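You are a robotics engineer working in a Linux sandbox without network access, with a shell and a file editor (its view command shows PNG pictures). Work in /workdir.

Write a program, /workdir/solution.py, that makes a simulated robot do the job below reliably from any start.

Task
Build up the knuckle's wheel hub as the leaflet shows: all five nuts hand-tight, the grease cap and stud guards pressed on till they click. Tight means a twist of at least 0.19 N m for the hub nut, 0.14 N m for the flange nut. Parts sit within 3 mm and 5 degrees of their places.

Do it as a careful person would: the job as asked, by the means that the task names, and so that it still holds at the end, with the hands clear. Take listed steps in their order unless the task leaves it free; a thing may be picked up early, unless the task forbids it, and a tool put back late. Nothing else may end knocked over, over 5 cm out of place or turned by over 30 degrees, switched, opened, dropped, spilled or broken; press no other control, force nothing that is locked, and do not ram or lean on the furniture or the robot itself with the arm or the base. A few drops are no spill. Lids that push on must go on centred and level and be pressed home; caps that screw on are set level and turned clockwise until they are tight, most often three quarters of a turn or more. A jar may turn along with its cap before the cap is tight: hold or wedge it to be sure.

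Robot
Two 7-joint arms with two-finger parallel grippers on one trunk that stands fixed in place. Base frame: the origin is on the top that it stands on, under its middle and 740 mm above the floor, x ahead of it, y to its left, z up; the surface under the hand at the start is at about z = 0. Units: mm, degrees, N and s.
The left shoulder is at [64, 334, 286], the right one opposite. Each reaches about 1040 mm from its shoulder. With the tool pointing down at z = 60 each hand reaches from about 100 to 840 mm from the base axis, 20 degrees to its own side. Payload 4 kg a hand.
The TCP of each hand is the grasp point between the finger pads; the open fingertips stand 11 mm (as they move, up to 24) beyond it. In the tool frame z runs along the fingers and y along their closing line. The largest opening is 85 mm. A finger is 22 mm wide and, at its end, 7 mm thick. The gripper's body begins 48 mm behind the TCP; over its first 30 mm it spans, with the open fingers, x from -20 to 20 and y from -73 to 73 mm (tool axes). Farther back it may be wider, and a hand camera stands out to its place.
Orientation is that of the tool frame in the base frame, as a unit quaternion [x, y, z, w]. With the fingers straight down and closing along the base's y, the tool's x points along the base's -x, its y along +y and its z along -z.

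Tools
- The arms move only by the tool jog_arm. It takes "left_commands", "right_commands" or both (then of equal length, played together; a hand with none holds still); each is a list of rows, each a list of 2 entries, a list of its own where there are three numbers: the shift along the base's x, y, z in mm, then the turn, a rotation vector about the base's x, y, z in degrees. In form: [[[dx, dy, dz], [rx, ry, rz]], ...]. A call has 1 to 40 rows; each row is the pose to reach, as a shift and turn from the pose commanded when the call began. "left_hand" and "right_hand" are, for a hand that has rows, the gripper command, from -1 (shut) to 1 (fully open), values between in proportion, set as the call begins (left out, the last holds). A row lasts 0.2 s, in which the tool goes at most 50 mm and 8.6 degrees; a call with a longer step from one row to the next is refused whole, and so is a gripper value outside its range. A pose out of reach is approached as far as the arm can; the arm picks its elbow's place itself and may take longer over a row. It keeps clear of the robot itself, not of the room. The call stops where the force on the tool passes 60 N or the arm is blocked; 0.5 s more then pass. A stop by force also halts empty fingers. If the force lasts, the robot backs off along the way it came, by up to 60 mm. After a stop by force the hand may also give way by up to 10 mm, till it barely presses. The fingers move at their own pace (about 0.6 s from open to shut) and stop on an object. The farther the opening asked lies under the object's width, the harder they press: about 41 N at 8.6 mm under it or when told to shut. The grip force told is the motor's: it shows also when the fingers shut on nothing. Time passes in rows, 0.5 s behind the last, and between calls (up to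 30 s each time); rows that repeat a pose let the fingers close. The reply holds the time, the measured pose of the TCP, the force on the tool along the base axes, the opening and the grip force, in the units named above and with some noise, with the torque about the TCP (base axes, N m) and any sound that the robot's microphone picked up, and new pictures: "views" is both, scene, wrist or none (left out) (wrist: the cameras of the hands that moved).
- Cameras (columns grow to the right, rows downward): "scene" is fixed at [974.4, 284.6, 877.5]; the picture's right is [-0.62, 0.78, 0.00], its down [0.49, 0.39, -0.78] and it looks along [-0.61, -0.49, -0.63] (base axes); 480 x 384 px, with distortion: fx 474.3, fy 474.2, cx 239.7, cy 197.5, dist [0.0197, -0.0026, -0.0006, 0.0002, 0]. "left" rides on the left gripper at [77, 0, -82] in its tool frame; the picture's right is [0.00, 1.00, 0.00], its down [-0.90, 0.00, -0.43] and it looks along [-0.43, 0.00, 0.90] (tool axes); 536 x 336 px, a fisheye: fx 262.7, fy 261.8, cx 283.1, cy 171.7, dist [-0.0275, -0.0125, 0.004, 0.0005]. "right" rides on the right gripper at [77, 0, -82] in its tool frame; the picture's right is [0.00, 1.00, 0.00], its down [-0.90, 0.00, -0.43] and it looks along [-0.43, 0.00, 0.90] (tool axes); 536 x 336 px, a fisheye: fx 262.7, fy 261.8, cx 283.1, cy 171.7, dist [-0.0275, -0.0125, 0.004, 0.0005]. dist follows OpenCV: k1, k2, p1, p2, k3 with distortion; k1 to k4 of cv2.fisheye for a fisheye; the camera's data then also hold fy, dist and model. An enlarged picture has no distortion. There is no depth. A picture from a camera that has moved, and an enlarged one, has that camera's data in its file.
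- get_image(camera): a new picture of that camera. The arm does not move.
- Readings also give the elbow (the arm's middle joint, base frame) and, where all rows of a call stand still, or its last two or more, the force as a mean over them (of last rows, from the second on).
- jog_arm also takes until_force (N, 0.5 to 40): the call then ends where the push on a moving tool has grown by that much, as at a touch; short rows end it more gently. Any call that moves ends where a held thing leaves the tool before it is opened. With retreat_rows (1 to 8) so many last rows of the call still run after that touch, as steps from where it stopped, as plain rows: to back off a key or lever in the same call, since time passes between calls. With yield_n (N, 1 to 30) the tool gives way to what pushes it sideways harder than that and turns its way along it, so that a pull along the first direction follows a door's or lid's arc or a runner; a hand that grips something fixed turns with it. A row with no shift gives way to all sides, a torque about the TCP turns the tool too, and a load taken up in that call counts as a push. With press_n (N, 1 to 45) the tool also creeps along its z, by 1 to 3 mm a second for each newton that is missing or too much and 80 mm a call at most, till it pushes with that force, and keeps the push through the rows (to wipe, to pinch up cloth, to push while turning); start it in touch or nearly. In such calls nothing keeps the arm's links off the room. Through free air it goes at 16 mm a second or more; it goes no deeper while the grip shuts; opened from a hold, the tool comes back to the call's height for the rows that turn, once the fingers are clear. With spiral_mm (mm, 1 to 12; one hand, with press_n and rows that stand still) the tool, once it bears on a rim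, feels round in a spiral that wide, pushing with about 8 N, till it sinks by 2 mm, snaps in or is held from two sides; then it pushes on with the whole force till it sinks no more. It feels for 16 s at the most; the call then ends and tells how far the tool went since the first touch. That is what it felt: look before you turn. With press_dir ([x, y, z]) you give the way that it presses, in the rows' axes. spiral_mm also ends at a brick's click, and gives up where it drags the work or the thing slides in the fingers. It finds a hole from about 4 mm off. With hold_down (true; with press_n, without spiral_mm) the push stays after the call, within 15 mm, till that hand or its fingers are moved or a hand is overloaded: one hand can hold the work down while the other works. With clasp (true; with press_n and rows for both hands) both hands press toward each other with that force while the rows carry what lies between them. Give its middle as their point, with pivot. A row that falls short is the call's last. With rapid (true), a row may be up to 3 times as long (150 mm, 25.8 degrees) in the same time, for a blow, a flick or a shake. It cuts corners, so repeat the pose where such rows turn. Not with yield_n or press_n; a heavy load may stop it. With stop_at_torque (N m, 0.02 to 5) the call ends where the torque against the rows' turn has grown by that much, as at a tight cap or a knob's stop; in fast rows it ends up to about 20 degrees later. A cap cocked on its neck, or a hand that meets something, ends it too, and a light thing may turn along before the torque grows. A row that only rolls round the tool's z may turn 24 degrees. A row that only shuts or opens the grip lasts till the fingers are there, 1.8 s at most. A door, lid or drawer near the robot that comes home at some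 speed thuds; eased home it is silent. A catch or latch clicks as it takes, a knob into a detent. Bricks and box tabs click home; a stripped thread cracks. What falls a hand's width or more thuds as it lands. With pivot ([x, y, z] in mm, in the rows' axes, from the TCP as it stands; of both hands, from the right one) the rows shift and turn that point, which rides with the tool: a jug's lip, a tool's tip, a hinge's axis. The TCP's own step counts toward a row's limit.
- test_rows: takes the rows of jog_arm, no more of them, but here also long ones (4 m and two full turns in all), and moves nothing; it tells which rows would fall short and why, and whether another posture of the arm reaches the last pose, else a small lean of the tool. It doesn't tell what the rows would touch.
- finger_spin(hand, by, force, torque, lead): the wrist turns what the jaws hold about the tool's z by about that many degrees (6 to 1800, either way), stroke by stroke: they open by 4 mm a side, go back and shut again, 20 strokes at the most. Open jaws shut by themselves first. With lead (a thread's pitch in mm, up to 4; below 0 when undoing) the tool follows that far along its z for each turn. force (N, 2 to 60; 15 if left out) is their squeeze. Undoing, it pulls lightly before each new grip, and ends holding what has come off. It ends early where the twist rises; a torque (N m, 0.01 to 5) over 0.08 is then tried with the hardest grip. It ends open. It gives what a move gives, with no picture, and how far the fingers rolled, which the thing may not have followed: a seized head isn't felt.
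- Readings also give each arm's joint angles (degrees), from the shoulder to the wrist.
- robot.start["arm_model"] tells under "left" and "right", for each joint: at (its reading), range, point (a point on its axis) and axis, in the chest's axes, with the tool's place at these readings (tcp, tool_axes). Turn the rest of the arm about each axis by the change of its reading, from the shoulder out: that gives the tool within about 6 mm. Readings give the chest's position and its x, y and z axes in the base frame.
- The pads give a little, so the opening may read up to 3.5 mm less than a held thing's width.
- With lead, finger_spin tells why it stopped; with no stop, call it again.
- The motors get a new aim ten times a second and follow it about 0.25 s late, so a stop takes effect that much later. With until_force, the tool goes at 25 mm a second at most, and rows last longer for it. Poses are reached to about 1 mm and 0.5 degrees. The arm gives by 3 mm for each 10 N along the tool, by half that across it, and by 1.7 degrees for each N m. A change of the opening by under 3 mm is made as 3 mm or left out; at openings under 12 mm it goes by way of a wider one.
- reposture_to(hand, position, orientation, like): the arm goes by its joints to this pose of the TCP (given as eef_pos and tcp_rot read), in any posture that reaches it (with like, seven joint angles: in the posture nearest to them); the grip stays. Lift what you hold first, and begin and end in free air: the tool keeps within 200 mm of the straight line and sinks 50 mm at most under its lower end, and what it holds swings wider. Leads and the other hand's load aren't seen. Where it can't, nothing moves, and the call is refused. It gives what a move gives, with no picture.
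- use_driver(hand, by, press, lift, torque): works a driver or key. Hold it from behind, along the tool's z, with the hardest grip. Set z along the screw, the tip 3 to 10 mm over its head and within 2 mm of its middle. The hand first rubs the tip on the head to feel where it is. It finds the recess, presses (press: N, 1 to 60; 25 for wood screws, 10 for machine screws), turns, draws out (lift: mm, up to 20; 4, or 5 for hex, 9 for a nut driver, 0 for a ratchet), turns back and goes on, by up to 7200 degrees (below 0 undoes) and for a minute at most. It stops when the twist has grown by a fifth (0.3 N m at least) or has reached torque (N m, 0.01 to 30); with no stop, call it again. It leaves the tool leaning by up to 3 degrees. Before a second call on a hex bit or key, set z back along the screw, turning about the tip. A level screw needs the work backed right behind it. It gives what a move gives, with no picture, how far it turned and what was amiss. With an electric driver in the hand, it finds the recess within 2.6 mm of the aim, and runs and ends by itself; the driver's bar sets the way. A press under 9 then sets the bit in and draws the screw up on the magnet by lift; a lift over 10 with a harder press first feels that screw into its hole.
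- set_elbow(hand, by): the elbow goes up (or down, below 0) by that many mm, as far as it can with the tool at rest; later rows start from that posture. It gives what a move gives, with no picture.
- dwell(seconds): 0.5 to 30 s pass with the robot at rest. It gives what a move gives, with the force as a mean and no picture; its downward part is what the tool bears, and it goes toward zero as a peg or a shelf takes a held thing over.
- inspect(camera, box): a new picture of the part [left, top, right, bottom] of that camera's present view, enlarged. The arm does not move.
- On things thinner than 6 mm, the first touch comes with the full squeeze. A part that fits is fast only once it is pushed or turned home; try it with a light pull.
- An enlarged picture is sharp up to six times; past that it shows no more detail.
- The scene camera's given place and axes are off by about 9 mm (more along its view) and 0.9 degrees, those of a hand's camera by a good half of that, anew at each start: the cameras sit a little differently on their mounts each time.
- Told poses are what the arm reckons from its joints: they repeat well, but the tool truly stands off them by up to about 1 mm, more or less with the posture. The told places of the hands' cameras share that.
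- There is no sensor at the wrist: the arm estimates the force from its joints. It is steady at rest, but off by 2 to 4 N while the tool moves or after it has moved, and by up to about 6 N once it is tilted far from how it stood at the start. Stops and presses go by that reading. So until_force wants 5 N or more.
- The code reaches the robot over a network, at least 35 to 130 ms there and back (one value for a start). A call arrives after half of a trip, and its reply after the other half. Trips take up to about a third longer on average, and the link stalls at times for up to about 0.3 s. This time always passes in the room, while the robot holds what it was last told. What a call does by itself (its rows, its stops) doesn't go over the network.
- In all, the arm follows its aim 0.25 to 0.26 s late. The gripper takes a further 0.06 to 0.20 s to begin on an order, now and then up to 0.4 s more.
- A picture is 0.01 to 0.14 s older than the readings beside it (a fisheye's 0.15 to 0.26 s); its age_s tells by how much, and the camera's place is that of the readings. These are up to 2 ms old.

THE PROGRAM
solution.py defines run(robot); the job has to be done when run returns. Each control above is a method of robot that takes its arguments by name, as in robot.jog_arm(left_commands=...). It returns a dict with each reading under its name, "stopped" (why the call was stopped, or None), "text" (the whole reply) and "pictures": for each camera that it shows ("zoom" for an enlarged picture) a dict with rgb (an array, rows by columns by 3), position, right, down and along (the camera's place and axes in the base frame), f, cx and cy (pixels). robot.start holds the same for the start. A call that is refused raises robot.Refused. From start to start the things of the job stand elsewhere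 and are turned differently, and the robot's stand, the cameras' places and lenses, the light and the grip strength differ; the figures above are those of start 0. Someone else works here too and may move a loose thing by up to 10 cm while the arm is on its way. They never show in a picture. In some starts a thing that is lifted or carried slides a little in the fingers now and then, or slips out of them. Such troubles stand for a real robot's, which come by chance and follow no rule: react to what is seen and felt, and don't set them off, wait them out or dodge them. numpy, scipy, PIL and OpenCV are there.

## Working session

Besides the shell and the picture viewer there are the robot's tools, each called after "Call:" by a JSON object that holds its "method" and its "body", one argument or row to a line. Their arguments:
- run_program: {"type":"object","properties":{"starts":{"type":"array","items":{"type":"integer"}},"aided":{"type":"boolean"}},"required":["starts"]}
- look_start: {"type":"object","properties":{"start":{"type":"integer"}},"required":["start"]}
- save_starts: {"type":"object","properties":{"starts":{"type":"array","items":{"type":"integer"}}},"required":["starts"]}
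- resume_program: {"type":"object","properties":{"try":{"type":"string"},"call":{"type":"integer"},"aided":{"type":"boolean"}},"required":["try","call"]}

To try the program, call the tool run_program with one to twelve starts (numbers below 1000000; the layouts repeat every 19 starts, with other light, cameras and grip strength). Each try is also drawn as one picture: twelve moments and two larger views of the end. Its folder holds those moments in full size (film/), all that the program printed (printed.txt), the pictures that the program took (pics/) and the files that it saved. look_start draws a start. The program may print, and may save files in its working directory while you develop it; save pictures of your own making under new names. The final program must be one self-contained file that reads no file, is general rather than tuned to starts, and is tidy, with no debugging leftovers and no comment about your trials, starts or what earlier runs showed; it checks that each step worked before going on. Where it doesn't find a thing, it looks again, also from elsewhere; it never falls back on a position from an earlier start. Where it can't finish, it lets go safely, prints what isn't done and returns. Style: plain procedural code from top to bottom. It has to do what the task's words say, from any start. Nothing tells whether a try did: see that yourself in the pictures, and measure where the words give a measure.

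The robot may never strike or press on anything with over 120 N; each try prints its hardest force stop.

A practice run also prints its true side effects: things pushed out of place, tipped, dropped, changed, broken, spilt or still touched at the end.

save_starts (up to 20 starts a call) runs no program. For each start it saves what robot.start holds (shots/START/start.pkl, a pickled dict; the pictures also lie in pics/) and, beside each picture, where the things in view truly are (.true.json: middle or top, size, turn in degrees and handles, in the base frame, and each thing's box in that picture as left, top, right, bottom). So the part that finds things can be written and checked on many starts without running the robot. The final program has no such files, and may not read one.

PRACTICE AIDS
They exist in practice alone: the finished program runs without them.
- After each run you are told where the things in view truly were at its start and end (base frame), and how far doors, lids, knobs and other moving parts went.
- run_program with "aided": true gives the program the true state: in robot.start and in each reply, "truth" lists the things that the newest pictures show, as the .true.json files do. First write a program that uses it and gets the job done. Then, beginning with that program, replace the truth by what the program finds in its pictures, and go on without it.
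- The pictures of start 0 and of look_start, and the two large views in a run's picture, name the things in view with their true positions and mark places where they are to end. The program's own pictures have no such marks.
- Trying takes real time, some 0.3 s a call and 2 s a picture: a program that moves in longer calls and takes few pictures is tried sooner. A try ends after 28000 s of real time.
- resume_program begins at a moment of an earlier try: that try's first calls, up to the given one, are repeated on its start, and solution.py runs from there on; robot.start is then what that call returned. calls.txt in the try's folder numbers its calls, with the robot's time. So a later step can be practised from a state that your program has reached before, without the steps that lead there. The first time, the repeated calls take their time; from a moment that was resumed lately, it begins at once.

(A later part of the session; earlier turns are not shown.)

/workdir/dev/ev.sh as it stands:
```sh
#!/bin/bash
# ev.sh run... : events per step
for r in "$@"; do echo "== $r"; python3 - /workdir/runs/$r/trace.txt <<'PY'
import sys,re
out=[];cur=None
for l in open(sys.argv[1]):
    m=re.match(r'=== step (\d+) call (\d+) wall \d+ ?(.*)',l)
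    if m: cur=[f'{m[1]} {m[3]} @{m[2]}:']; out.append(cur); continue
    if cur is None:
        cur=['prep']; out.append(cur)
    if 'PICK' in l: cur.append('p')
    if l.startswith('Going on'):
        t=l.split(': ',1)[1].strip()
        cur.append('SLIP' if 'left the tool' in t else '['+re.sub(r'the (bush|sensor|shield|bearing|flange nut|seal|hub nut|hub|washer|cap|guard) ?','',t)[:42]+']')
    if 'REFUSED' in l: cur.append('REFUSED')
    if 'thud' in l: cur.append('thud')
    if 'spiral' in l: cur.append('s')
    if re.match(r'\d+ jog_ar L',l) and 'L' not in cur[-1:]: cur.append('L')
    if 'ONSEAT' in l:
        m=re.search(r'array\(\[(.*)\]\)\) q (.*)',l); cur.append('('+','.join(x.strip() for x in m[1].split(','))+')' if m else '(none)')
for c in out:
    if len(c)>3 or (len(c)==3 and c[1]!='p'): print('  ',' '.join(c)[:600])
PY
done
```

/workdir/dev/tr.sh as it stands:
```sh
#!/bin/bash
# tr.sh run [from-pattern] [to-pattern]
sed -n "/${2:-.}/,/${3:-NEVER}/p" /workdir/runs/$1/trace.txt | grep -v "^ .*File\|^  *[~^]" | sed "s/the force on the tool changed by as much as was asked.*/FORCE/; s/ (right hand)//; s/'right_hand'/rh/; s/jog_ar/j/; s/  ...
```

Call:
{"method": "run_program", "body": {
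  "starts": [0,19,38,57,54,55,56],
  "aided": true
}}

```text
start 0: the program ran to its end; ended at 385 s after 166 calls; force stops 0; side effects: none; picture: runs/025_start0/film.png
truly, at the start (base frame, mm): splash shield middle [198.0, -703.0, 8.0], turned -178.0 degrees; bearing unit middle [407.0, -584.0, 24.0], turned 10.0 degrees; grease seal middle [415.0, -385.0, 4.0], turned -122.0 degrees; wheel hub middle [144.0, -14.0, 38.0], turned 0.0 degrees; hub washer middle [215.0, 85.0, 14.0], turned 90.0 degrees; guide bush middle [215.0, -68.0, 13.0], turned 42.0 degrees; guide bush middle [430.0, -90.0, 15.0], turned 27.0 degrees; speed sensor middle [233.0, -256.0, 29.0], turned 48.0 degrees; flange nut middle [410.0, 57.0, 7.0], turned -166.0 degrees; flange nut middle [65.0, 47.0, 7.0], turned -114.0 degrees; flange nut middle [283.0, 83.0, 7.0], turned 135.0 degrees; flange nut middle [229.0, 162.0, 7.0], turned -125.0 degrees; hub nut middle [91.0, -177.0, 7.0], turned 164.0 degrees; grease cap middle [166.0, 154.0, 12.0], turned 96.0 degrees; stud guard middle [406.0, -228.0, 13.0], turned 37.0 degrees; stud guard middle [384.0, -97.0, 13.0], turned -113.0 degrees
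truly, at the end (base frame, mm): splash shield middle [198.0, -703.0, 8.0], turned -178.0 degrees; bearing unit middle [407.0, -584.0, 24.0], turned 10.0 degrees; grease seal middle [415.0, -385.0, 4.0], turned -122.0 degrees; wheel hub middle [360.0, 191.0, 38.0], turned -2.0 degrees; hub washer middle [360.0, -761.0, 2.0], turned 89.0 degrees; guide bush middle [213.0, -65.0, 19.0], turned -47.0 degrees; guide bush middle [405.0, -234.0, 220.0], turned 10.0 degrees; speed sensor middle [233.0, -256.0, 29.0], turned 48.0 degrees; flange nut middle [410.0, 57.0, 7.0], turned -166.0 degrees; flange nut middle [65.0, 47.0, 7.0], turned -114.0 degrees; flange nut middle [283.0, 83.0, 7.0], turned 135.0 degrees; flange nut middle [229.0, 162.0, 7.0], turned -125.0 degrees; hub nut middle [91.0, -177.0, 7.0], turned 164.0 degrees; grease cap middle [166.0, 154.0, 12.0], turned 96.0 degrees; stud guard middle [406.0, -228.0, 13.0], turned 37.0 degrees; stud guard middle [384.0, -97.0, 13.0], turned -113.0 degrees
seat))
                                                                 ~~~~~~~^^^^^^^^^^^^^^^^^^^^^^^^^
  File "solution.py", line 1630, in install
    raise RuntimeError(f'the {kind} could not be fitted')
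RuntimeError: the bush could not be fitted

start 19: the program ran to its end; ended at 800 s after 375 calls; force stops 0; side effects: none; picture: runs/025_start19/film.png
truly, at the start (base frame, mm): splash shield middle [198.0, -703.0, 8.0], turned -178.0 degrees; bearing unit middle [407.0, -584.0, 24.0], turned 10.0 degrees; grease seal middle [415.0, -385.0, 4.0], turned -122.0 degrees; wheel hub middle [144.0, -14.0, 38.0], turned 0.0 degrees; hub washer middle [215.0, 85.0, 14.0], turned 90.0 degrees; guide bush middle [215.0, -68.0, 13.0], turned 42.0 degrees; guide bush middle [430.0, -90.0, 15.0], turned 27.0 degrees; speed sensor middle [233.0, -256.0, 29.0], turned 48.0 degrees; flange nut middle [410.0, 57.0, 7.0], turned -166.0 degrees; flange nut middle [65.0, 47.0, 7.0], turned -114.0 degrees; flange nut middle [283.0, 83.0, 7.0], turned 135.0 degrees; flange nut middle [229.0, 162.0, 7.0], turned -125.0 degrees; hub nut middle [91.0, -177.0, 7.0], turned 164.0 degrees; grease cap middle [166.0, 154.0, 12.0], turned 96.0 degrees; stud guard middle [406.0, -228.0, 13.0], turned 37.0 degrees; stud guard middle [384.0, -97.0, 13.0], turned -113.0 degrees
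truly, at the end (base frame, mm): splash shield middle [198.0, -703.0, 8.0], turned -178.0 degrees; bearing unit middle [407.0, -584.0, 24.0], turned 10.0 degrees; grease seal middle [415.0, -385.0, 4.0], turned -122.0 degrees; wheel hub middle [144.0, -14.0, 38.0], turned 0.0 degrees; hub washer middle [215.0, 85.0, 14.0], turned 90.0 degrees; guide bush middle [402.0, -173.0, 9.0], turned 78.0 degrees; guide bush middle [405.0, -234.0, 220.0], turned 14.0 degrees; speed sensor middle [233.0, -256.0, 29.0], turned 48.0 degrees; flange nut middle [410.0, 57.0, 7.0], turned -166.0 degrees; flange nut middle [65.0, 47.0, 7.0], turned -114.0 degrees; flange nut middle [283.0, 83.0, 7.0], turned 135.0 degrees; flange nut middle [229.0, 162.0, 7.0], turned -125.0 degrees; hub nut middle [91.0, -177.0, 7.0], turned 164.0 degrees; grease cap middle [166.0, 154.0, 12.0], turned 96.0 degrees; stud guard middle [360.0, 166.0, 13.0], turned -76.0 degrees; stud guard middle [405.0, -734.0, 13.0], turned 165.0 degrees
seat))
                                                                 ~~~~~~~^^^^^^^^^^^^^^^^^^^^^^^^^
  File "solution.py", line 1630, in install
    raise RuntimeError(f'the {kind} could not be fitted')
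RuntimeError: the bush could not be fitted

start 38: the program ran to its end; ended at 477 s after 198 calls; force stops 0; side effects: none; picture: runs/025_start38/film.png
truly, at the start (base frame, mm): splash shield middle [198.0, -703.0, 8.0], turned -178.0 degrees; bearing unit middle [407.0, -583.0, 24.0], turned 10.0 degrees; grease seal middle [415.0, -385.0, 4.0], turned -122.0 degrees; wheel hub middle [144.0, -14.0, 38.0], turned 0.0 degrees; hub washer middle [215.0, 85.0, 14.0], turned 90.0 degrees; guide bush middle [215.0, -68.0, 13.0], turned 42.0 degrees; guide bush middle [430.0, -90.0, 15.0], turned 27.0 degrees; speed sensor middle [233.0, -256.0, 29.0], turned 48.0 degrees; flange nut middle [410.0, 58.0, 7.0], turned -166.0 degrees; flange nut middle [65.0, 47.0, 7.0], turned -114.0 degrees; flange nut middle [283.0, 83.0, 7.0], turned 135.0 degrees; flange nut middle [229.0, 162.0, 7.0], turned -125.0 degrees; hub nut middle [91.0, -177.0, 7.0], turned 164.0 degrees; grease cap middle [166.0, 154.0, 12.0], turned 96.0 degrees; stud guard middle [406.0, -228.0, 13.0], turned 37.0 degrees; stud guard middle [384.0, -97.0, 13.0], turned -113.0 degrees
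truly, at the end (base frame, mm): splash shield middle [198.0, -703.0, 8.0], turned -178.0 degrees; bearing unit middle [407.0, -583.0, 24.0], turned 10.0 degrees; grease seal middle [415.0, -385.0, 4.0], turned -122.0 degrees; wheel hub middle [144.0, -14.0, 38.0], turned 0.0 degrees; hub washer middle [215.0, 85.0, 14.0], turned 90.0 degrees; guide bush middle [405.0, -362.0, 220.0], turned -174.0 degrees; guide bush middle [405.0, -234.0, 220.0], turned 15.0 degrees; speed sensor middle [423.0, 191.0, 8.0], turned 152.0 degrees; flange nut middle [410.0, 58.0, 7.0], turned -166.0 degrees; flange nut middle [65.0, 47.0, 7.0], turned -114.0 degrees; flange nut middle [283.0, 83.0, 7.0], turned 135.0 degrees; flange nut middle [229.0, 162.0, 7.0], turned -125.0 degrees; hub nut middle [91.0, -177.0, 7.0], turned 164.0 degrees; grease cap middle [166.0, 154.0, 12.0], turned 96.0 degrees; stud guard middle [406.0, -228.0, 13.0], turned 37.0 degrees; stud guard middle [384.0, -97.0, 13.0], turned -113.0 degrees
at))
                                                                 ~~~~~~~^^^^^^^^^^^^^^^^^^^^^^^^^
  File "solution.py", line 1630, in install
    raise RuntimeError(f'the {kind} could not be fitted')
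RuntimeError: the sensor could not be fitted

start 57: the program ran to its end; ended at 365 s after 163 calls; force stops 0; side effects: none; picture: runs/025_start57/film.png
truly, at the start (base frame, mm): splash shield middle [198.0, -703.0, 8.0], turned -178.0 degrees; bearing unit middle [407.0, -583.0, 24.0], turned 10.0 degrees; grease seal middle [415.0, -385.0, 4.0], turned -122.0 degrees; wheel hub middle [144.0, -14.0, 38.0], turned 0.0 degrees; hub washer middle [215.0, 85.0, 14.0], turned 90.0 degrees; guide bush middle [215.0, -68.0, 13.0], turned 42.0 degrees; guide bush middle [430.0, -90.0, 15.0], turned 27.0 degrees; speed sensor middle [233.0, -256.0, 29.0], turned 48.0 degrees; flange nut middle [410.0, 58.0, 7.0], turned -166.0 degrees; flange nut middle [65.0, 47.0, 7.0], turned -114.0 degrees; flange nut middle [283.0, 83.0, 7.0], turned 135.0 degrees; flange nut middle [229.0, 162.0, 7.0], turned -125.0 degrees; hub nut middle [91.0, -177.0, 7.0], turned 164.0 degrees; grease cap middle [166.0, 154.0, 12.0], turned 96.0 degrees; stud guard middle [406.0, -228.0, 13.0], turned 37.0 degrees; stud guard middle [384.0, -97.0, 13.0], turned -113.0 degrees
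truly, at the end (base frame, mm): splash shield middle [198.0, -703.0, 8.0], turned -178.0 degrees; bearing unit middle [407.0, -583.0, 24.0], turned 10.0 degrees; grease seal middle [415.0, -385.0, 4.0], turned -122.0 degrees; wheel hub middle [144.0, -14.0, 38.0], turned 0.0 degrees; hub washer middle [215.0, 85.0, 14.0], turned 90.0 degrees; guide bush middle [405.0, -362.0, 220.0], turned -161.0 degrees; guide bush middle [405.0, -234.0, 220.0], turned 14.0 degrees; speed sensor middle [233.0, -256.0, 29.0], turned 48.0 degrees; flange nut middle [410.0, 58.0, 7.0], turned -166.0 degrees; flange nut middle [65.0, 47.0, 7.0], turned -114.0 degrees; flange nut middle [283.0, 83.0, 7.0], turned 135.0 degrees; flange nut middle [229.0, 162.0, 7.0], turned -125.0 degrees; hub nut middle [91.0, -177.0, 7.0], turned 164.0 degrees; grease cap middle [166.0, 154.0, 12.0], turned 96.0 degrees; stud guard middle [406.0, -228.0, 13.0], turned 37.0 degrees; stud guard middle [384.0, -97.0, 13.0], turned -113.0 degrees
at))
                                                                 ~~~~~~~^^^^^^^^^^^^^^^^^^^^^^^^^
  File "solution.py", line 1630, in install
    raise RuntimeError(f'the {kind} could not be fitted')
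RuntimeError: the sensor could not be fitted

start 54: the program ran to its end; ended at 427 s after 227 calls; force stops 0; side effects: none; picture: runs/025_start54/film.png
truly, at the start (base frame, mm): splash shield middle [260.0, -685.0, 8.0], turned -95.0 degrees; bearing unit middle [407.0, -507.0, 24.0], turned 156.0 degrees; grease seal middle [436.0, -731.0, 4.0], turned 146.0 degrees; wheel hub middle [339.0, 187.0, 38.0], turned -108.0 degrees; hub washer middle [215.0, 85.0, 14.0], turned 90.0 degrees; guide bush middle [387.0, -84.0, 15.0], turned 91.0 degrees; guide bush middle [91.0, -59.0, 15.0], turned -142.0 degrees; speed sensor middle [200.0, 124.0, 19.0], turned -53.0 degrees; flange nut middle [347.0, 68.0, 7.0], turned -57.0 degrees; flange nut middle [159.0, -165.0, 7.0], turned -104.0 degrees; flange nut middle [374.0, -24.0, 7.0], turned 91.0 degrees; flange nut middle [431.0, -203.0, 7.0], turned -100.0 degrees; hub nut middle [143.0, -71.0, 7.0], turned -148.0 degrees; grease cap middle [251.0, -150.0, 12.0], turned -71.0 degrees; stud guard middle [477.0, -93.0, 13.0], turned 27.0 degrees; stud guard middle [448.0, -259.0, 13.0], turned -1.0 degrees
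truly, at the end (base frame, mm): splash shield middle [260.0, -685.0, 8.0], turned -95.0 degrees; bearing unit middle [407.0, -507.0, 24.0], turned 156.0 degrees; grease seal middle [436.0, -731.0, 4.0], turned 146.0 degrees; wheel hub middle [339.0, 187.0, 38.0], turned -108.0 degrees; hub washer middle [157.0, 184.0, 2.0], turned 111.0 degrees; guide bush middle [387.0, -84.0, 15.0], turned 91.0 degrees; guide bush middle [91.0, -59.0, 15.0], turned -142.0 degrees; speed sensor middle [200.0, 124.0, 19.0], turned -53.0 degrees; flange nut middle [347.0, 68.0, 7.0], turned -57.0 degrees; flange nut middle [159.0, -165.0, 7.0], turned -104.0 degrees; flange nut middle [374.0, -24.0, 7.0], turned 91.0 degrees; flange nut middle [431.0, -203.0, 7.0], turned -100.0 degrees; hub nut middle [143.0, -71.0, 7.0], turned -148.0 degrees; grease cap middle [251.0, -150.0, 12.0], turned -71.0 degrees; stud guard middle [477.0, -93.0, 13.0], turned 27.0 degrees; stud guard middle [448.0, -259.0, 13.0], turned -1.0 degrees
the washer is not in the fingers
WT 10 m 3 z 25.6 23.2 (8) 24.4 (18) 31.9 no 
WT 10 m 1 z 25.8 23.4 (8) 28.2 (11) 13.9 no 
WT 5 m 3 z 25.1 22.5 (9) 23.6 (18) 31.9 OK ([-10.7, -0.1, 23.1], 1)
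WT 5 m 2 z 24.9 22.3 (7) 23.9 (9) 31.9 OK ([-10.6, -0.1, 22.7], 1)
WT 5 m 2 z 25.4 22.4 (10) 23.8 (10) 31.9 OK ([-10.8, -0.1, 22.9], 1)
WT 10 m 3 z 26.1 23.5 (9) 24.6 (18) 31.6 OK ([8.8, -0.1, 22.6], 1)
WT 0 m 3 z 24.5 21.8 (10) 22.9 (18) 31.6 OK ([-2.2, -0.0, 22.1], 1)
WT 5 m 1 z 25.3 22.7 (9) 23.6 (10) 31.6 OK ([-8.5, -0.1, 23.3], 2)
WT 5 m 3 z 25.1 22.7 (8) 23.8 (19) 31.6 OK ([-11.7, -0.1, 22.8], 2)
ET -34.2 [ 69. -38. -21.]
ET 24.3 [-37.  28.  -6.]

start 55: the program ran to its end; ended at 374 s after 189 calls; force stops 0; side effects: none; picture: runs/025_start55/film.png
truly, at the start (base frame, mm): splash shield middle [193.0, -532.0, 8.0], turned 71.0 degrees; bearing unit middle [407.0, -520.0, 24.0], turned 20.0 degrees; grease seal middle [404.0, -687.0, 4.0], turned -125.0 degrees; wheel hub middle [145.0, 49.0, 38.0], turned 19.0 degrees; hub washer middle [215.0, 135.0, 14.0], turned 90.0 degrees; guide bush middle [101.0, -40.0, 15.0], turned 60.0 degrees; guide bush middle [180.0, -51.0, 15.0], turned -29.0 degrees; speed sensor middle [222.0, -75.0, 19.0], turned -49.0 degrees; flange nut middle [458.0, -86.0, 7.0], turned -158.0 degrees; flange nut middle [475.0, -270.0, 7.0], turned 136.0 degrees; flange nut middle [367.0, 107.0, 7.0], turned 113.0 degrees; flange nut middle [404.0, -202.0, 7.0], turned -133.0 degrees; hub nut middle [129.0, 184.0, 7.0], turned 112.0 degrees; grease cap middle [286.0, 261.0, 12.0], turned 146.0 degrees; stud guard middle [395.0, -47.0, 13.0], turned -81.0 degrees; stud guard middle [259.0, -61.0, 13.0], turned 180.0 degrees
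truly, at the end (base frame, mm): splash shield middle [193.0, -532.0, 8.0], turned 71.0 degrees; bearing unit middle [407.0, -520.0, 24.0], turned 20.0 degrees; grease seal middle [404.0, -687.0, 4.0], turned -125.0 degrees; wheel hub middle [145.0, 49.0, 38.0], turned 19.0 degrees; hub washer middle [377.0, 212.0, 2.0], turned 90.0 degrees; guide bush middle [101.0, -40.0, 15.0], turned 60.0 degrees; guide bush middle [180.0, -51.0, 15.0], turned -29.0 degrees; speed sensor middle [222.0, -75.0, 19.0], turned -49.0 degrees; flange nut middle [458.0, -86.0, 7.0], turned -158.0 degrees; flange nut middle [475.0, -270.0, 7.0], turned 136.0 degrees; flange nut middle [367.0, 107.0, 7.0], turned 113.0 degrees; flange nut middle [404.0, -202.0, 7.0], turned -133.0 degrees; hub nut middle [129.0, 184.0, 7.0], turned 112.0 degrees; grease cap middle [286.0, 261.0, 12.0], turned 146.0 degrees; stud guard middle [395.0, -47.0, 13.0], turned -81.0 degrees; stud guard middle [259.0, -61.0, 13.0], turned 180.0 degrees
WT 0 m 2 z 24.1 22.7 (9) 23.8 (9) 32.0 OK ([-1.6, -0.1, 23.0], 1)
WT 10 m 3 z 25.5 24.1 (9) 25.3 (18) 32.0 OK ([-11.4, -0.1, 24.5], 2)
WT 15 m 2 z 26.2 24.7 (8) 25.9 (8) 31.7 OK ([-13.5, -0.1, 24.4], 1)
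WT 10 m 1 z 25.1 24.4 (10) 26.6 (8) 0.0 no 
WT 5 m 1 z 24.1 23.5 (8) 28.2 (-1) 0.0 no 
WT 15 m 2 z 26.2 24.5 (9) 25.9 (9) 31.7 OK ([-14.0, -0.2, 24.1], 1)
WT 15 m 2 z 26.3 24.6 (7) 26.1 (9) 32.0 OK ([-13.2, -0.2, 24.2], 2)
WT 5 m 0 z 25.3 23.6 (8) 27.7 (11) 0.0 no 
ET -34.0 [ 68. -39. -21.]
ET 24.0 [-37.  28.  -7.]

start 56: the program ran to its end; ended at 363 s after 193 calls; force stops 0; side effects: none; picture: runs/025_start56/film.png
truly, at the start (base frame, mm): splash shield middle [246.0, -597.0, 8.0], turned -180.0 degrees; bearing unit middle [412.0, -616.0, 24.0], turned -169.0 degrees; grease seal middle [433.0, -471.0, 4.0], turned 35.0 degrees; wheel hub middle [81.0, -125.0, 38.0], turned -73.0 degrees; hub washer middle [215.0, 85.0, 14.0], turned 90.0 degrees; guide bush middle [282.0, 17.0, 15.0], turned -24.0 degrees; guide bush middle [171.0, 17.0, 15.0], turned -124.0 degrees; speed sensor middle [283.0, -36.0, 19.0], turned -68.0 degrees; flange nut middle [458.0, -329.0, 7.0], turned 135.0 degrees; flange nut middle [379.0, -46.0, 7.0], turned 167.0 degrees; flange nut middle [463.0, -248.0, 7.0], turned -121.0 degrees; flange nut middle [379.0, -161.0, 7.0], turned 75.0 degrees; hub nut middle [111.0, 58.0, 7.0], turned 141.0 degrees; grease cap middle [319.0, 132.0, 12.0], turned 112.0 degrees; stud guard middle [445.0, -134.0, 13.0], turned 149.0 degrees; stud guard middle [265.0, -166.0, 13.0], turned 111.0 degrees
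truly, at the end (base frame, mm): splash shield middle [246.0, -597.0, 8.0], turned -180.0 degrees; bearing unit middle [412.0, -616.0, 24.0], turned -169.0 degrees; grease seal middle [433.0, -471.0, 4.0], turned 35.0 degrees; wheel hub middle [81.0, -125.0, 38.0], turned -73.0 degrees; hub washer middle [300.0, 229.0, 2.0], turned 94.0 degrees; guide bush middle [282.0, 17.0, 15.0], turned -24.0 degrees; guide bush middle [171.0, 17.0, 15.0], turned -124.0 degrees; speed sensor middle [283.0, -36.0, 19.0], turned -68.0 degrees; flange nut middle [458.0, -329.0, 7.0], turned 135.0 degrees; flange nut middle [379.0, -46.0, 7.0], turned 167.0 degrees; flange nut middle [463.0, -248.0, 7.0], turned -121.0 degrees; flange nut middle [379.0, -161.0, 7.0], turned 75.0 degrees; hub nut middle [111.0, 58.0, 7.0], turned 141.0 degrees; grease cap middle [319.0, 132.0, 12.0], turned 112.0 degrees; stud guard middle [445.0, -134.0, 13.0], turned 149.0 degrees; stud guard middle [265.0, -166.0, 13.0], turned 111.0 degrees
WT 5 m 3 z 25.5 23.2 (9) 24.3 (18) 31.6 OK ([-11.9, -0.1, 22.5], 1)
WT 5 m 0 z 25.9 23.3 (9) 27.3 (9) 0.0 no 
WT 10 m 0 z 25.5 23.5 (8) 28.3 (0) 0.0 no 
WT 10 m 3 z 25.1 23.7 (8) 25.0 (19) 31.6 OK ([-13.3, -0.1, 22.3], 2)
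WT 5 m 2 z 25.0 22.8 (10) 24.2 (9) 31.9 OK ([6.5, -0.0, 25.0], 2)
WT 5 m 2 z 25.6 23.2 (8) 24.0 (8) 31.9 OK ([-11.3, -0.2, 23.6], 0)
WT 15 m 0 z 25.8 24.3 (9) 29.1 (13) 7.9 no 
WT 15 m 0 z 25.4 24.2 (8) 28.4 (11) 0.0 no 
WT 0 m 2 z 24.1 22.2 (8) 23.6 (8) 31.9 OK ([-1.7, -0.1, 22.5], 1)
ET -33.5 [ 67. -38. -20.]
ET 24.2 [-37.  28.  -7.]
```

```bash
cd /workdir; tail -22 runs/025_start56/trace.txt | cut -c1-130 | sed 's/F \[.*op/op/' | head -12; grep -A12 "PICK" runs/025_start54/trace.txt | head -24 | grep -v look | cut -c1-110; dev/ev.sh 025_start0 025_start19 025_start38 025_start57
```

```text
175 jog_ar 1 {'right_hand': -0.06} t327 [300.5 230.8  23.1] op 40.0 0 q3 -6 
WT 0 m 2 z 24.1 22.2 (8) 23.6 (8) 31.9 OK ([-1.7, -0.1, 22.5], 1)
176 jog_ar 23  t332 [251.1  99.9 430.3] op 40.0 0 q3 -10 
177 jog_ar 5  t334 [268.   91.9 430.3] op 40.0 0 q3 -3 
178 jog_ar 6  t336 [287.7  81.7 430.5] op 40.0 0 q3 5 
179 jog_ar 5  t337 [303.2  72.1 429.8] op 40.0 0 q3 11 
180 jog_ar 6  t339 [322.2  60.8 430.2] op 40.0 0 q3 19 
181 jog_ar 9  t341 [416.1 199.3 169.3] op 40.0 0 q3 19 
182 jog_ar 6  t343 [416.1 199.1 169.6] op 40.0 0 q3 11 
183 jog_ar 7  t345 [416.2 199.7 168.9] op 40.0 0 q3 1 
184 jog_ar 7  t347 [415.7 199.5 169.7] op 40.0 0 q3 -8 
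185 jog_ar 6  t349 [416.3 200.4 171.1] op 40.0 0 q3 -16 
   PICK washer [214.   85.4  12.1] yaw -0.0 axis [-0. -0.] tilt 0 slant 0 askew 0
69 jog_ar 3  t121 [313.9 -10.1 430.1] F [-0.7  1.  -0.9] op 85.2 0 q3 -6 
70 jog_ar 3  t122 [239.3  74.9 430.1] F [-0.4  1.2 -0.4] op 85.2 0 q3 -8 
71 jog_ar 15 {'right_hand': -0.01} t126 [218.9  83.  128.8] F [-1.3  2.  -0.5] op 42.4 0 q3 -8 
73 jog_ar 5  t129 [215.2  84.2  54.4] F [-0.3  0.5 -0.3] op 42.4 0 q3 -8 
74 jog_ar 3 {'until_force': 14} t130 [214.4  84.   35.2] F [-0.4  1.9 -0.6] op 42.4 0 q3 -7 
75 jog_ar 1 {'right_hand': -1.0} t131 [213.9  85.3  38.5] F [-2.1  2.2  5. ] op 0.0 18 q3 -7 
76 jog_ar 1 {'right_hand': -0.01} t133 [214.   85.1  38.5] F [-0.9  2.  -1.1] op 42.0 0 q3 -7 
the washer is not in the fingers
77 jog_ar 21  t137 [240.   72.1 427.7] F [ 0.5  1.3 -1.1] op 42.0 0 q3 -11 
78 repost 0  t141 [ 287.  -226.   429.9] F [-1.9  0.9 -0.5] op 42.0 0 q3 0 
79 jog_ar 4  t142 [ 189.8 -269.7  400.3] F [-0.7  1.2  0.4] op 42.0 0 q3 0 
--
   PICK washer [220.8  87.7  11.9] yaw -0.0 axis [0. 0.] tilt 0 slant 0 askew 0
94 jog_ar 1  t168 [180.3 -90.  430.5] F [-0.8  0.5 -1.2] op 42.0 0 q3 -8 
95 jog_ar 6  t170 [212.7  -6.3 430.1] F [-1.3  0.  -0.2] op 42.0 0 q3 -11 
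96 jog_ar 6  t171 [242.1  79.2 429.9] F [-0.6  0.5  0.3] op 42.0 0 q3 -3 
97 jog_ar 15 {'right_hand': -0.01} t175 [225.4  85.8 128.9] F [0.  2.7 0. ] op 42.0 0 q3 -4 
99 jog_ar 5  t178 [220.5  86.1  54.4] F [-0.7  1.2 -0.1] op 42.0 0 q3 -3 
100 jog_ar 3 {'until_force': 14} t179 [221.6  86.4  35.1] F [-0.7  0.8 -0.2] op 42.0 0 q3 -3 
101 jog_ar 1 {'right_hand': -1.0} t181 [221.6  86.4  35.2] F [-0.6  0.8  0.2] op 31.9 27 q3 -3 
102 jog_ar 3  t182 [221.   86.9  65. ] F [-0.6  2.3  0.1] op 31.9 28 q3 -3 
== 025_start0
   1 bush @88: SLIP p p [there is no way to grasp ] [there is no way to grasp ]
== 025_start19
   1 bush @88: p [is no longer where it was] p thud SLIP (none) p [is no longer where it was] (none) (none) p [is no longer where it was] (none) p (none) p (none) p (none) p (none) p (none) p (none) p (none) p (none) p (none) p (none) p
== 025_start38
   2 sensor @140: [there is no way to grasp ] [there is no way to grasp ] L p [is no longer where it was]
== 025_start57
   2 sensor @138: [there is no way to grasp ] [there is no way to grasp ] [there is no way to grasp ]
```

```bash
cd /workdir; f(){ dev/tr.sh $1 "$2" "$3" | grep -v "look$\|repost\|^[0-9]* j [0-9]* t[0-9]* .* [34][0-9][0-9]\.[0-9]*\]" | sed 's/; the commanded pose.*//' | cut -c1-165; }; f 025_start0 "=== step 1" NEVER | head -34; echo; f 025_start19 "=== step 1" NEVER | head -48
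```

```text
=== step 1 call 88 wall 182 bush
91 j 9 t159 [173.6 -18.4 142.7] F [-0.3 -0.5 0.9] op 28.5 0 q3 -2 
 TRUTH guide bush [215.0, -68.0, 13.0] 42.0 79 [-2.0, 27.0]
 TRUTH guide bush [215.0, -68.0, 13.0] 42.0 79 [-2.0, 27.0]
102 j 20 {rh: -0.69} t185 [219.6 -64.5 62.5] F [-0.1 0.2 3.] op 13.1 0 q3 -8 
103 j 2 t186 [220.3 -65.3 62.7] F [-1.2 -0.6 2.2] op 13.1 0 q3 -8 
104 j 9 {'until_force': 6} t188 [220.1 -62.4 45.6] F [-2.1 -1.8 4.4] op 13.1 0 q3 -9 stopped in row 9: FORCE
105 j 1 {rh: -1.0} t189 [220.8 -61.6 45.6] F [-1.1 -1.1 3.1] op 9.9 41 q3 -9 
106 j 8 t191 [219.3 -65.6 92.9] F [-1.5 0.6 -1.5] op 9.9 40 q3 -8 
107 j 6 t193 [220.6 -64.4 92.2] F [-1.6 -0.6 2.8] op 9.9 40 q3 -15 
108 j 7 t195 [219.7 -64.2 92.8] F [-2.5 1.1 2.] op 9.9 41 q3 -23 
109 set_el 0 {'by': 200} t196 [219.5 -64.3 92.7] F [-0.5 0.3 2.9] op 9.9 40 q3 -14 
110 j 6 t199 [220.3 -65.1 92.7] F [-1.6 0.8 0.6] op 9.9 40 q3 -20 
111 j 7 t201 [220.2 -65.4 92.9] F [-1.4 0.4 0.1] op 0.0 31 q3 -28 stopped in row 7: the held thing left the tool
Going on after trouble with the bush: stopped in row 7: the held thing left the tool
112 set_el 0 {'by': 200} t202 [220.3 -65.4 92.8] F [-0.3 0.7 0.9] op 0.0 31 q3 -18 
113 j 4 t203 [219.9 -64.9 92.6] F [-0.6 0.7 1.] op 0.0 30 q3 -22 
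 TRUTH guide bush [213.0, -65.0, 19.0] -47.0 180 [4.0, 34.0]
 NEW bush [213.2 -66.7 33.7] tilt 180 s 1.74
122 j 8 t235 [173.3 -2.8 166.3] F [-0.7 0.7 1.2] op 0.0 30 q3 3 
 TRUTH guide bush [213.0, -65.0, 19.0] -47.0 180 [4.0, 34.0]
127 j 8 t246 [137.7 -69.1 166.4] F [-1.5 0. 1.1] op 0.0 30 q3 2 
 TRUTH guide bush [213.0, -65.0, 19.0] -47.0 180 [4.0, 34.0]
 GONE hub nut [87.1 -178.8 -0.6]
 NEW hub nut [91.2 -174. -1.6] tilt 0 s 1.81
 PICK hub [144.3 -14.3 1.2] yaw -0.5 axis [0. -0.] tilt 0 slant 0 askew 0
131 j 13 {rh: 0.32} t266 [153.8 -18.4 172.8] F [0.4 0.7 2.] op 56.3 0 q3 2 
 TRUTH guide bush [213.0, -65.0, 19.0] -47.0 180 [4.0, 34.0]
133 j 5 t269 [144.1 -12.2 99.] F [-1.6 1.5 1.9] op 56.3 0 q3 1 
134 j 2 t270 [144.5 -13.3 97.4] F [-2.1 0.2 0.6] op 56.3 0 q3 1 
135 j 3 {'until_force': 14} t272 [143.4 -14. 78.1] F [-1.3 -0.7 1.] op 56.3 0 q3 1 
136 j 1 {rh: -1.0} t273 [143.5 -14. 78.4] F [-2.6 1. 1.6] op 46.1 41 q3 0 
137 j 3 t274 [144.5 -12.7 108.1] F [-0.1 -0.9 -6.2] op 46.1 41 q3 1 
 TRUTH guide bush [213.0, -65.0, 19.0] -47.0 180 [4.0, 34.0]

=== step 1 call 88 wall 176 bush
91 j 9 t162 [169.8 -11.2 148.4] F [1.3 0.6 1.9] op 28.4 0 q3 -2 
 TRUTH guide bush [215.0, -68.0, 13.0] 42.0 79 [-2.0, 27.0]
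 TRUTH guide bush [215.0, -68.0, 13.0] 42.0 79 [-2.0, 27.0]
102 j 20 {rh: -0.69} t188 [219.6 -64.8 61.5] F [0.9 2.4 0.9] op 12.4 0 q3 -8 
103 j 9 {'until_force': 6} t191 [219.5 -62.6 46.2] F [2.7 0.1 0.3] op 12.4 0 q3 -8 stopped in row 9: FORCE
104 j 1 {rh: -1.0} t192 [219.5 -62.5 46.2] F [2.1 1. 0.] op 10.0 38 q3 -8 
105 j 8 t194 [219.2 -64.1 91.5] F [1.3 -0.2 -1.4] op 10.0 37 q3 -8 
106 j 6 t196 [219.5 -63.6 91.5] F [-0.5 0.6 -0.3] op 10.0 38 q3 -15 
107 j 7 t198 [219.7 -64.9 91.6] F [1. 1.5 0.3] op 10.0 38 q3 -24 
108 set_el 0 {'by': 200} t199 [219.8 -65. 91.5] F [1.2 1.2 0.1] op 10.0 38 q3 -14 
109 j 6 t201 [219. -64.5 91.2] F [1.7 -0.6 0.9] op 10.0 38 q3 -22 
110 j 7 t203 [219.7 -64.2 91.4] F [0.5 -0.7 -1.1] op 10.0 38 q3 -28 
111 set_el 0 {'by': 200} t204 [220. -64.2 91.4] F [0.4 1.2 -0.6] op 10.0 38 q3 -18 
112 j 19 t209 [346.7 167.3 69.8] F [0. 0.6 -1.] op 10.0 38 q3 -24 
113 j 8 {'until_force': 8} t211 [345.1 167.2 40.4] F [0.6 0.4 4.7] op 10.0 37 q3 -23 
114 j 1 {rh: -0.34} t212 [345.1 167.1 40.3] F [1.2 1.3 0.6] op 28.1 0 q3 -23 
115 set_el 0 {'by': 200} t213 [344.9 167.2 40.5] F [1.3 1.5 0.8] op 28.1 0 q3 -17 
 PICK bush [326.9 177.7 5.9] yaw -127.9 axis [27.9 -48.6] tilt 78 slant 48 askew 30
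118 j 20 {rh: -0.29} t226 [358.2 117.8 107.9] F [1. 0.8 0.8] op 30.8 0 q3 -23 
 TRUTH guide bush [330.0, 163.0, 9.0] -109.0 77 [-6.0, 23.0]
 GONE bush [326.9 177.7 5.9]
 NEW bush [324.1 177.7 5.] tilt 78 s 1.61
Going on after trouble with the bush: the bush is no longer where it was
120 set_el 0 {'by': 200} t228 [358.4 117.2 108.1] F [1.3 1.1 -0.1] op 30.8 0 q3 -17 
 PICK bush [324.1 177.7 5.] yaw -47.6 axis [22.7 -51.2] tilt 78 slant 48 askew 30
123 j 20 {rh: -0.29} t238 [349.9 114. 107.9] F [1.4 1.5 1.1] op 30.8 0 q3 -20 
 TRUTH guide bush [330.0, 163.0, 9.0] -109.0 77 [-6.0, 23.0]
125 set_el 0 {'by': 200} t240 [349.7 114.4 108.1] F [1.4 0.9 1.1] op 30.8 0 q3 -10 
126 j 7 t242 [341.5 144.4 46.] F [0.5 0.2 1.2] op 30.8 0 q3 -15 
127 j 3 {'until_force': 14} t243 [340. 143.3 26.5] F [1.4 1.1 1.8] op 30.8 0 q3 -16 
128 j 1 {rh: -1.0} t244 [339.9 143.2 26.5] F [2.4 0.3 1.8] op 19.7 38 q3 -16 
129 set_el 0 {'by': 200} t245 [340. 143.3 26.6] F [2.6 0.6 1.6] op 19.7 38 q3 -10 
130 j 3 t246 [341. 144.1 56.6] F [2.9 0.6 -0.8] op 19.7 38 q3 -9 
 TRUTH guide bush [331.0, 164.0, 39.0] -111.0 77 [24.0, 53.0]
 INHAND bush shift [-0.3 -0. -0.3] turn [-0. 0. 0.3] rel [10.5 476.4 35.6] yaw -88.3 axis [22.3 -51.3] q 0.77
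132 j 26 t251 [374.5 -93.8 200.5] F [1.5 1.2 0.4] op 0.0 30 q3 7 heard: thud | stopped in row 15: the held thing left the tool
Going on after trouble with the bush: stopped in row 15: the held thing left the tool
133 j 11 t254 [398. -288.6 284.3] F [0.4 1.3 1.6] op 0.0 31 q3 16 
134 j 6 t255 [402.7 -331.4 284.7] F [0.1 1.6 -0.5] op 0.0 31 q3 18 
 TRUTH guide bush [402.0, -173.0, 9.0] 78.0 77 [-8.0, 26.0]
 ONSEAT bush None q 0.14
 TRUTH guide bush [402.0, -173.0, 9.0] 78.0 77 [-8.0, 26.0]
 GONE guard [384.2 -97.7 0.8]
 NEW bush [407.8 -207.2 -0.3] tilt 0 s 1.33
 NEW bush [415.7 -180.5 5.6] tilt 78 s 1.75
 PICK bush [407.8 -207.2 -0.3] yaw 0.0 axis [-0. 0.] tilt 0 slant 30 askew 30
145 j 16 {rh: -0.29} t284 [418.6 -183.4 130.2] F [1. -1.2 1.1] op 30.0 0 q3 8 
```

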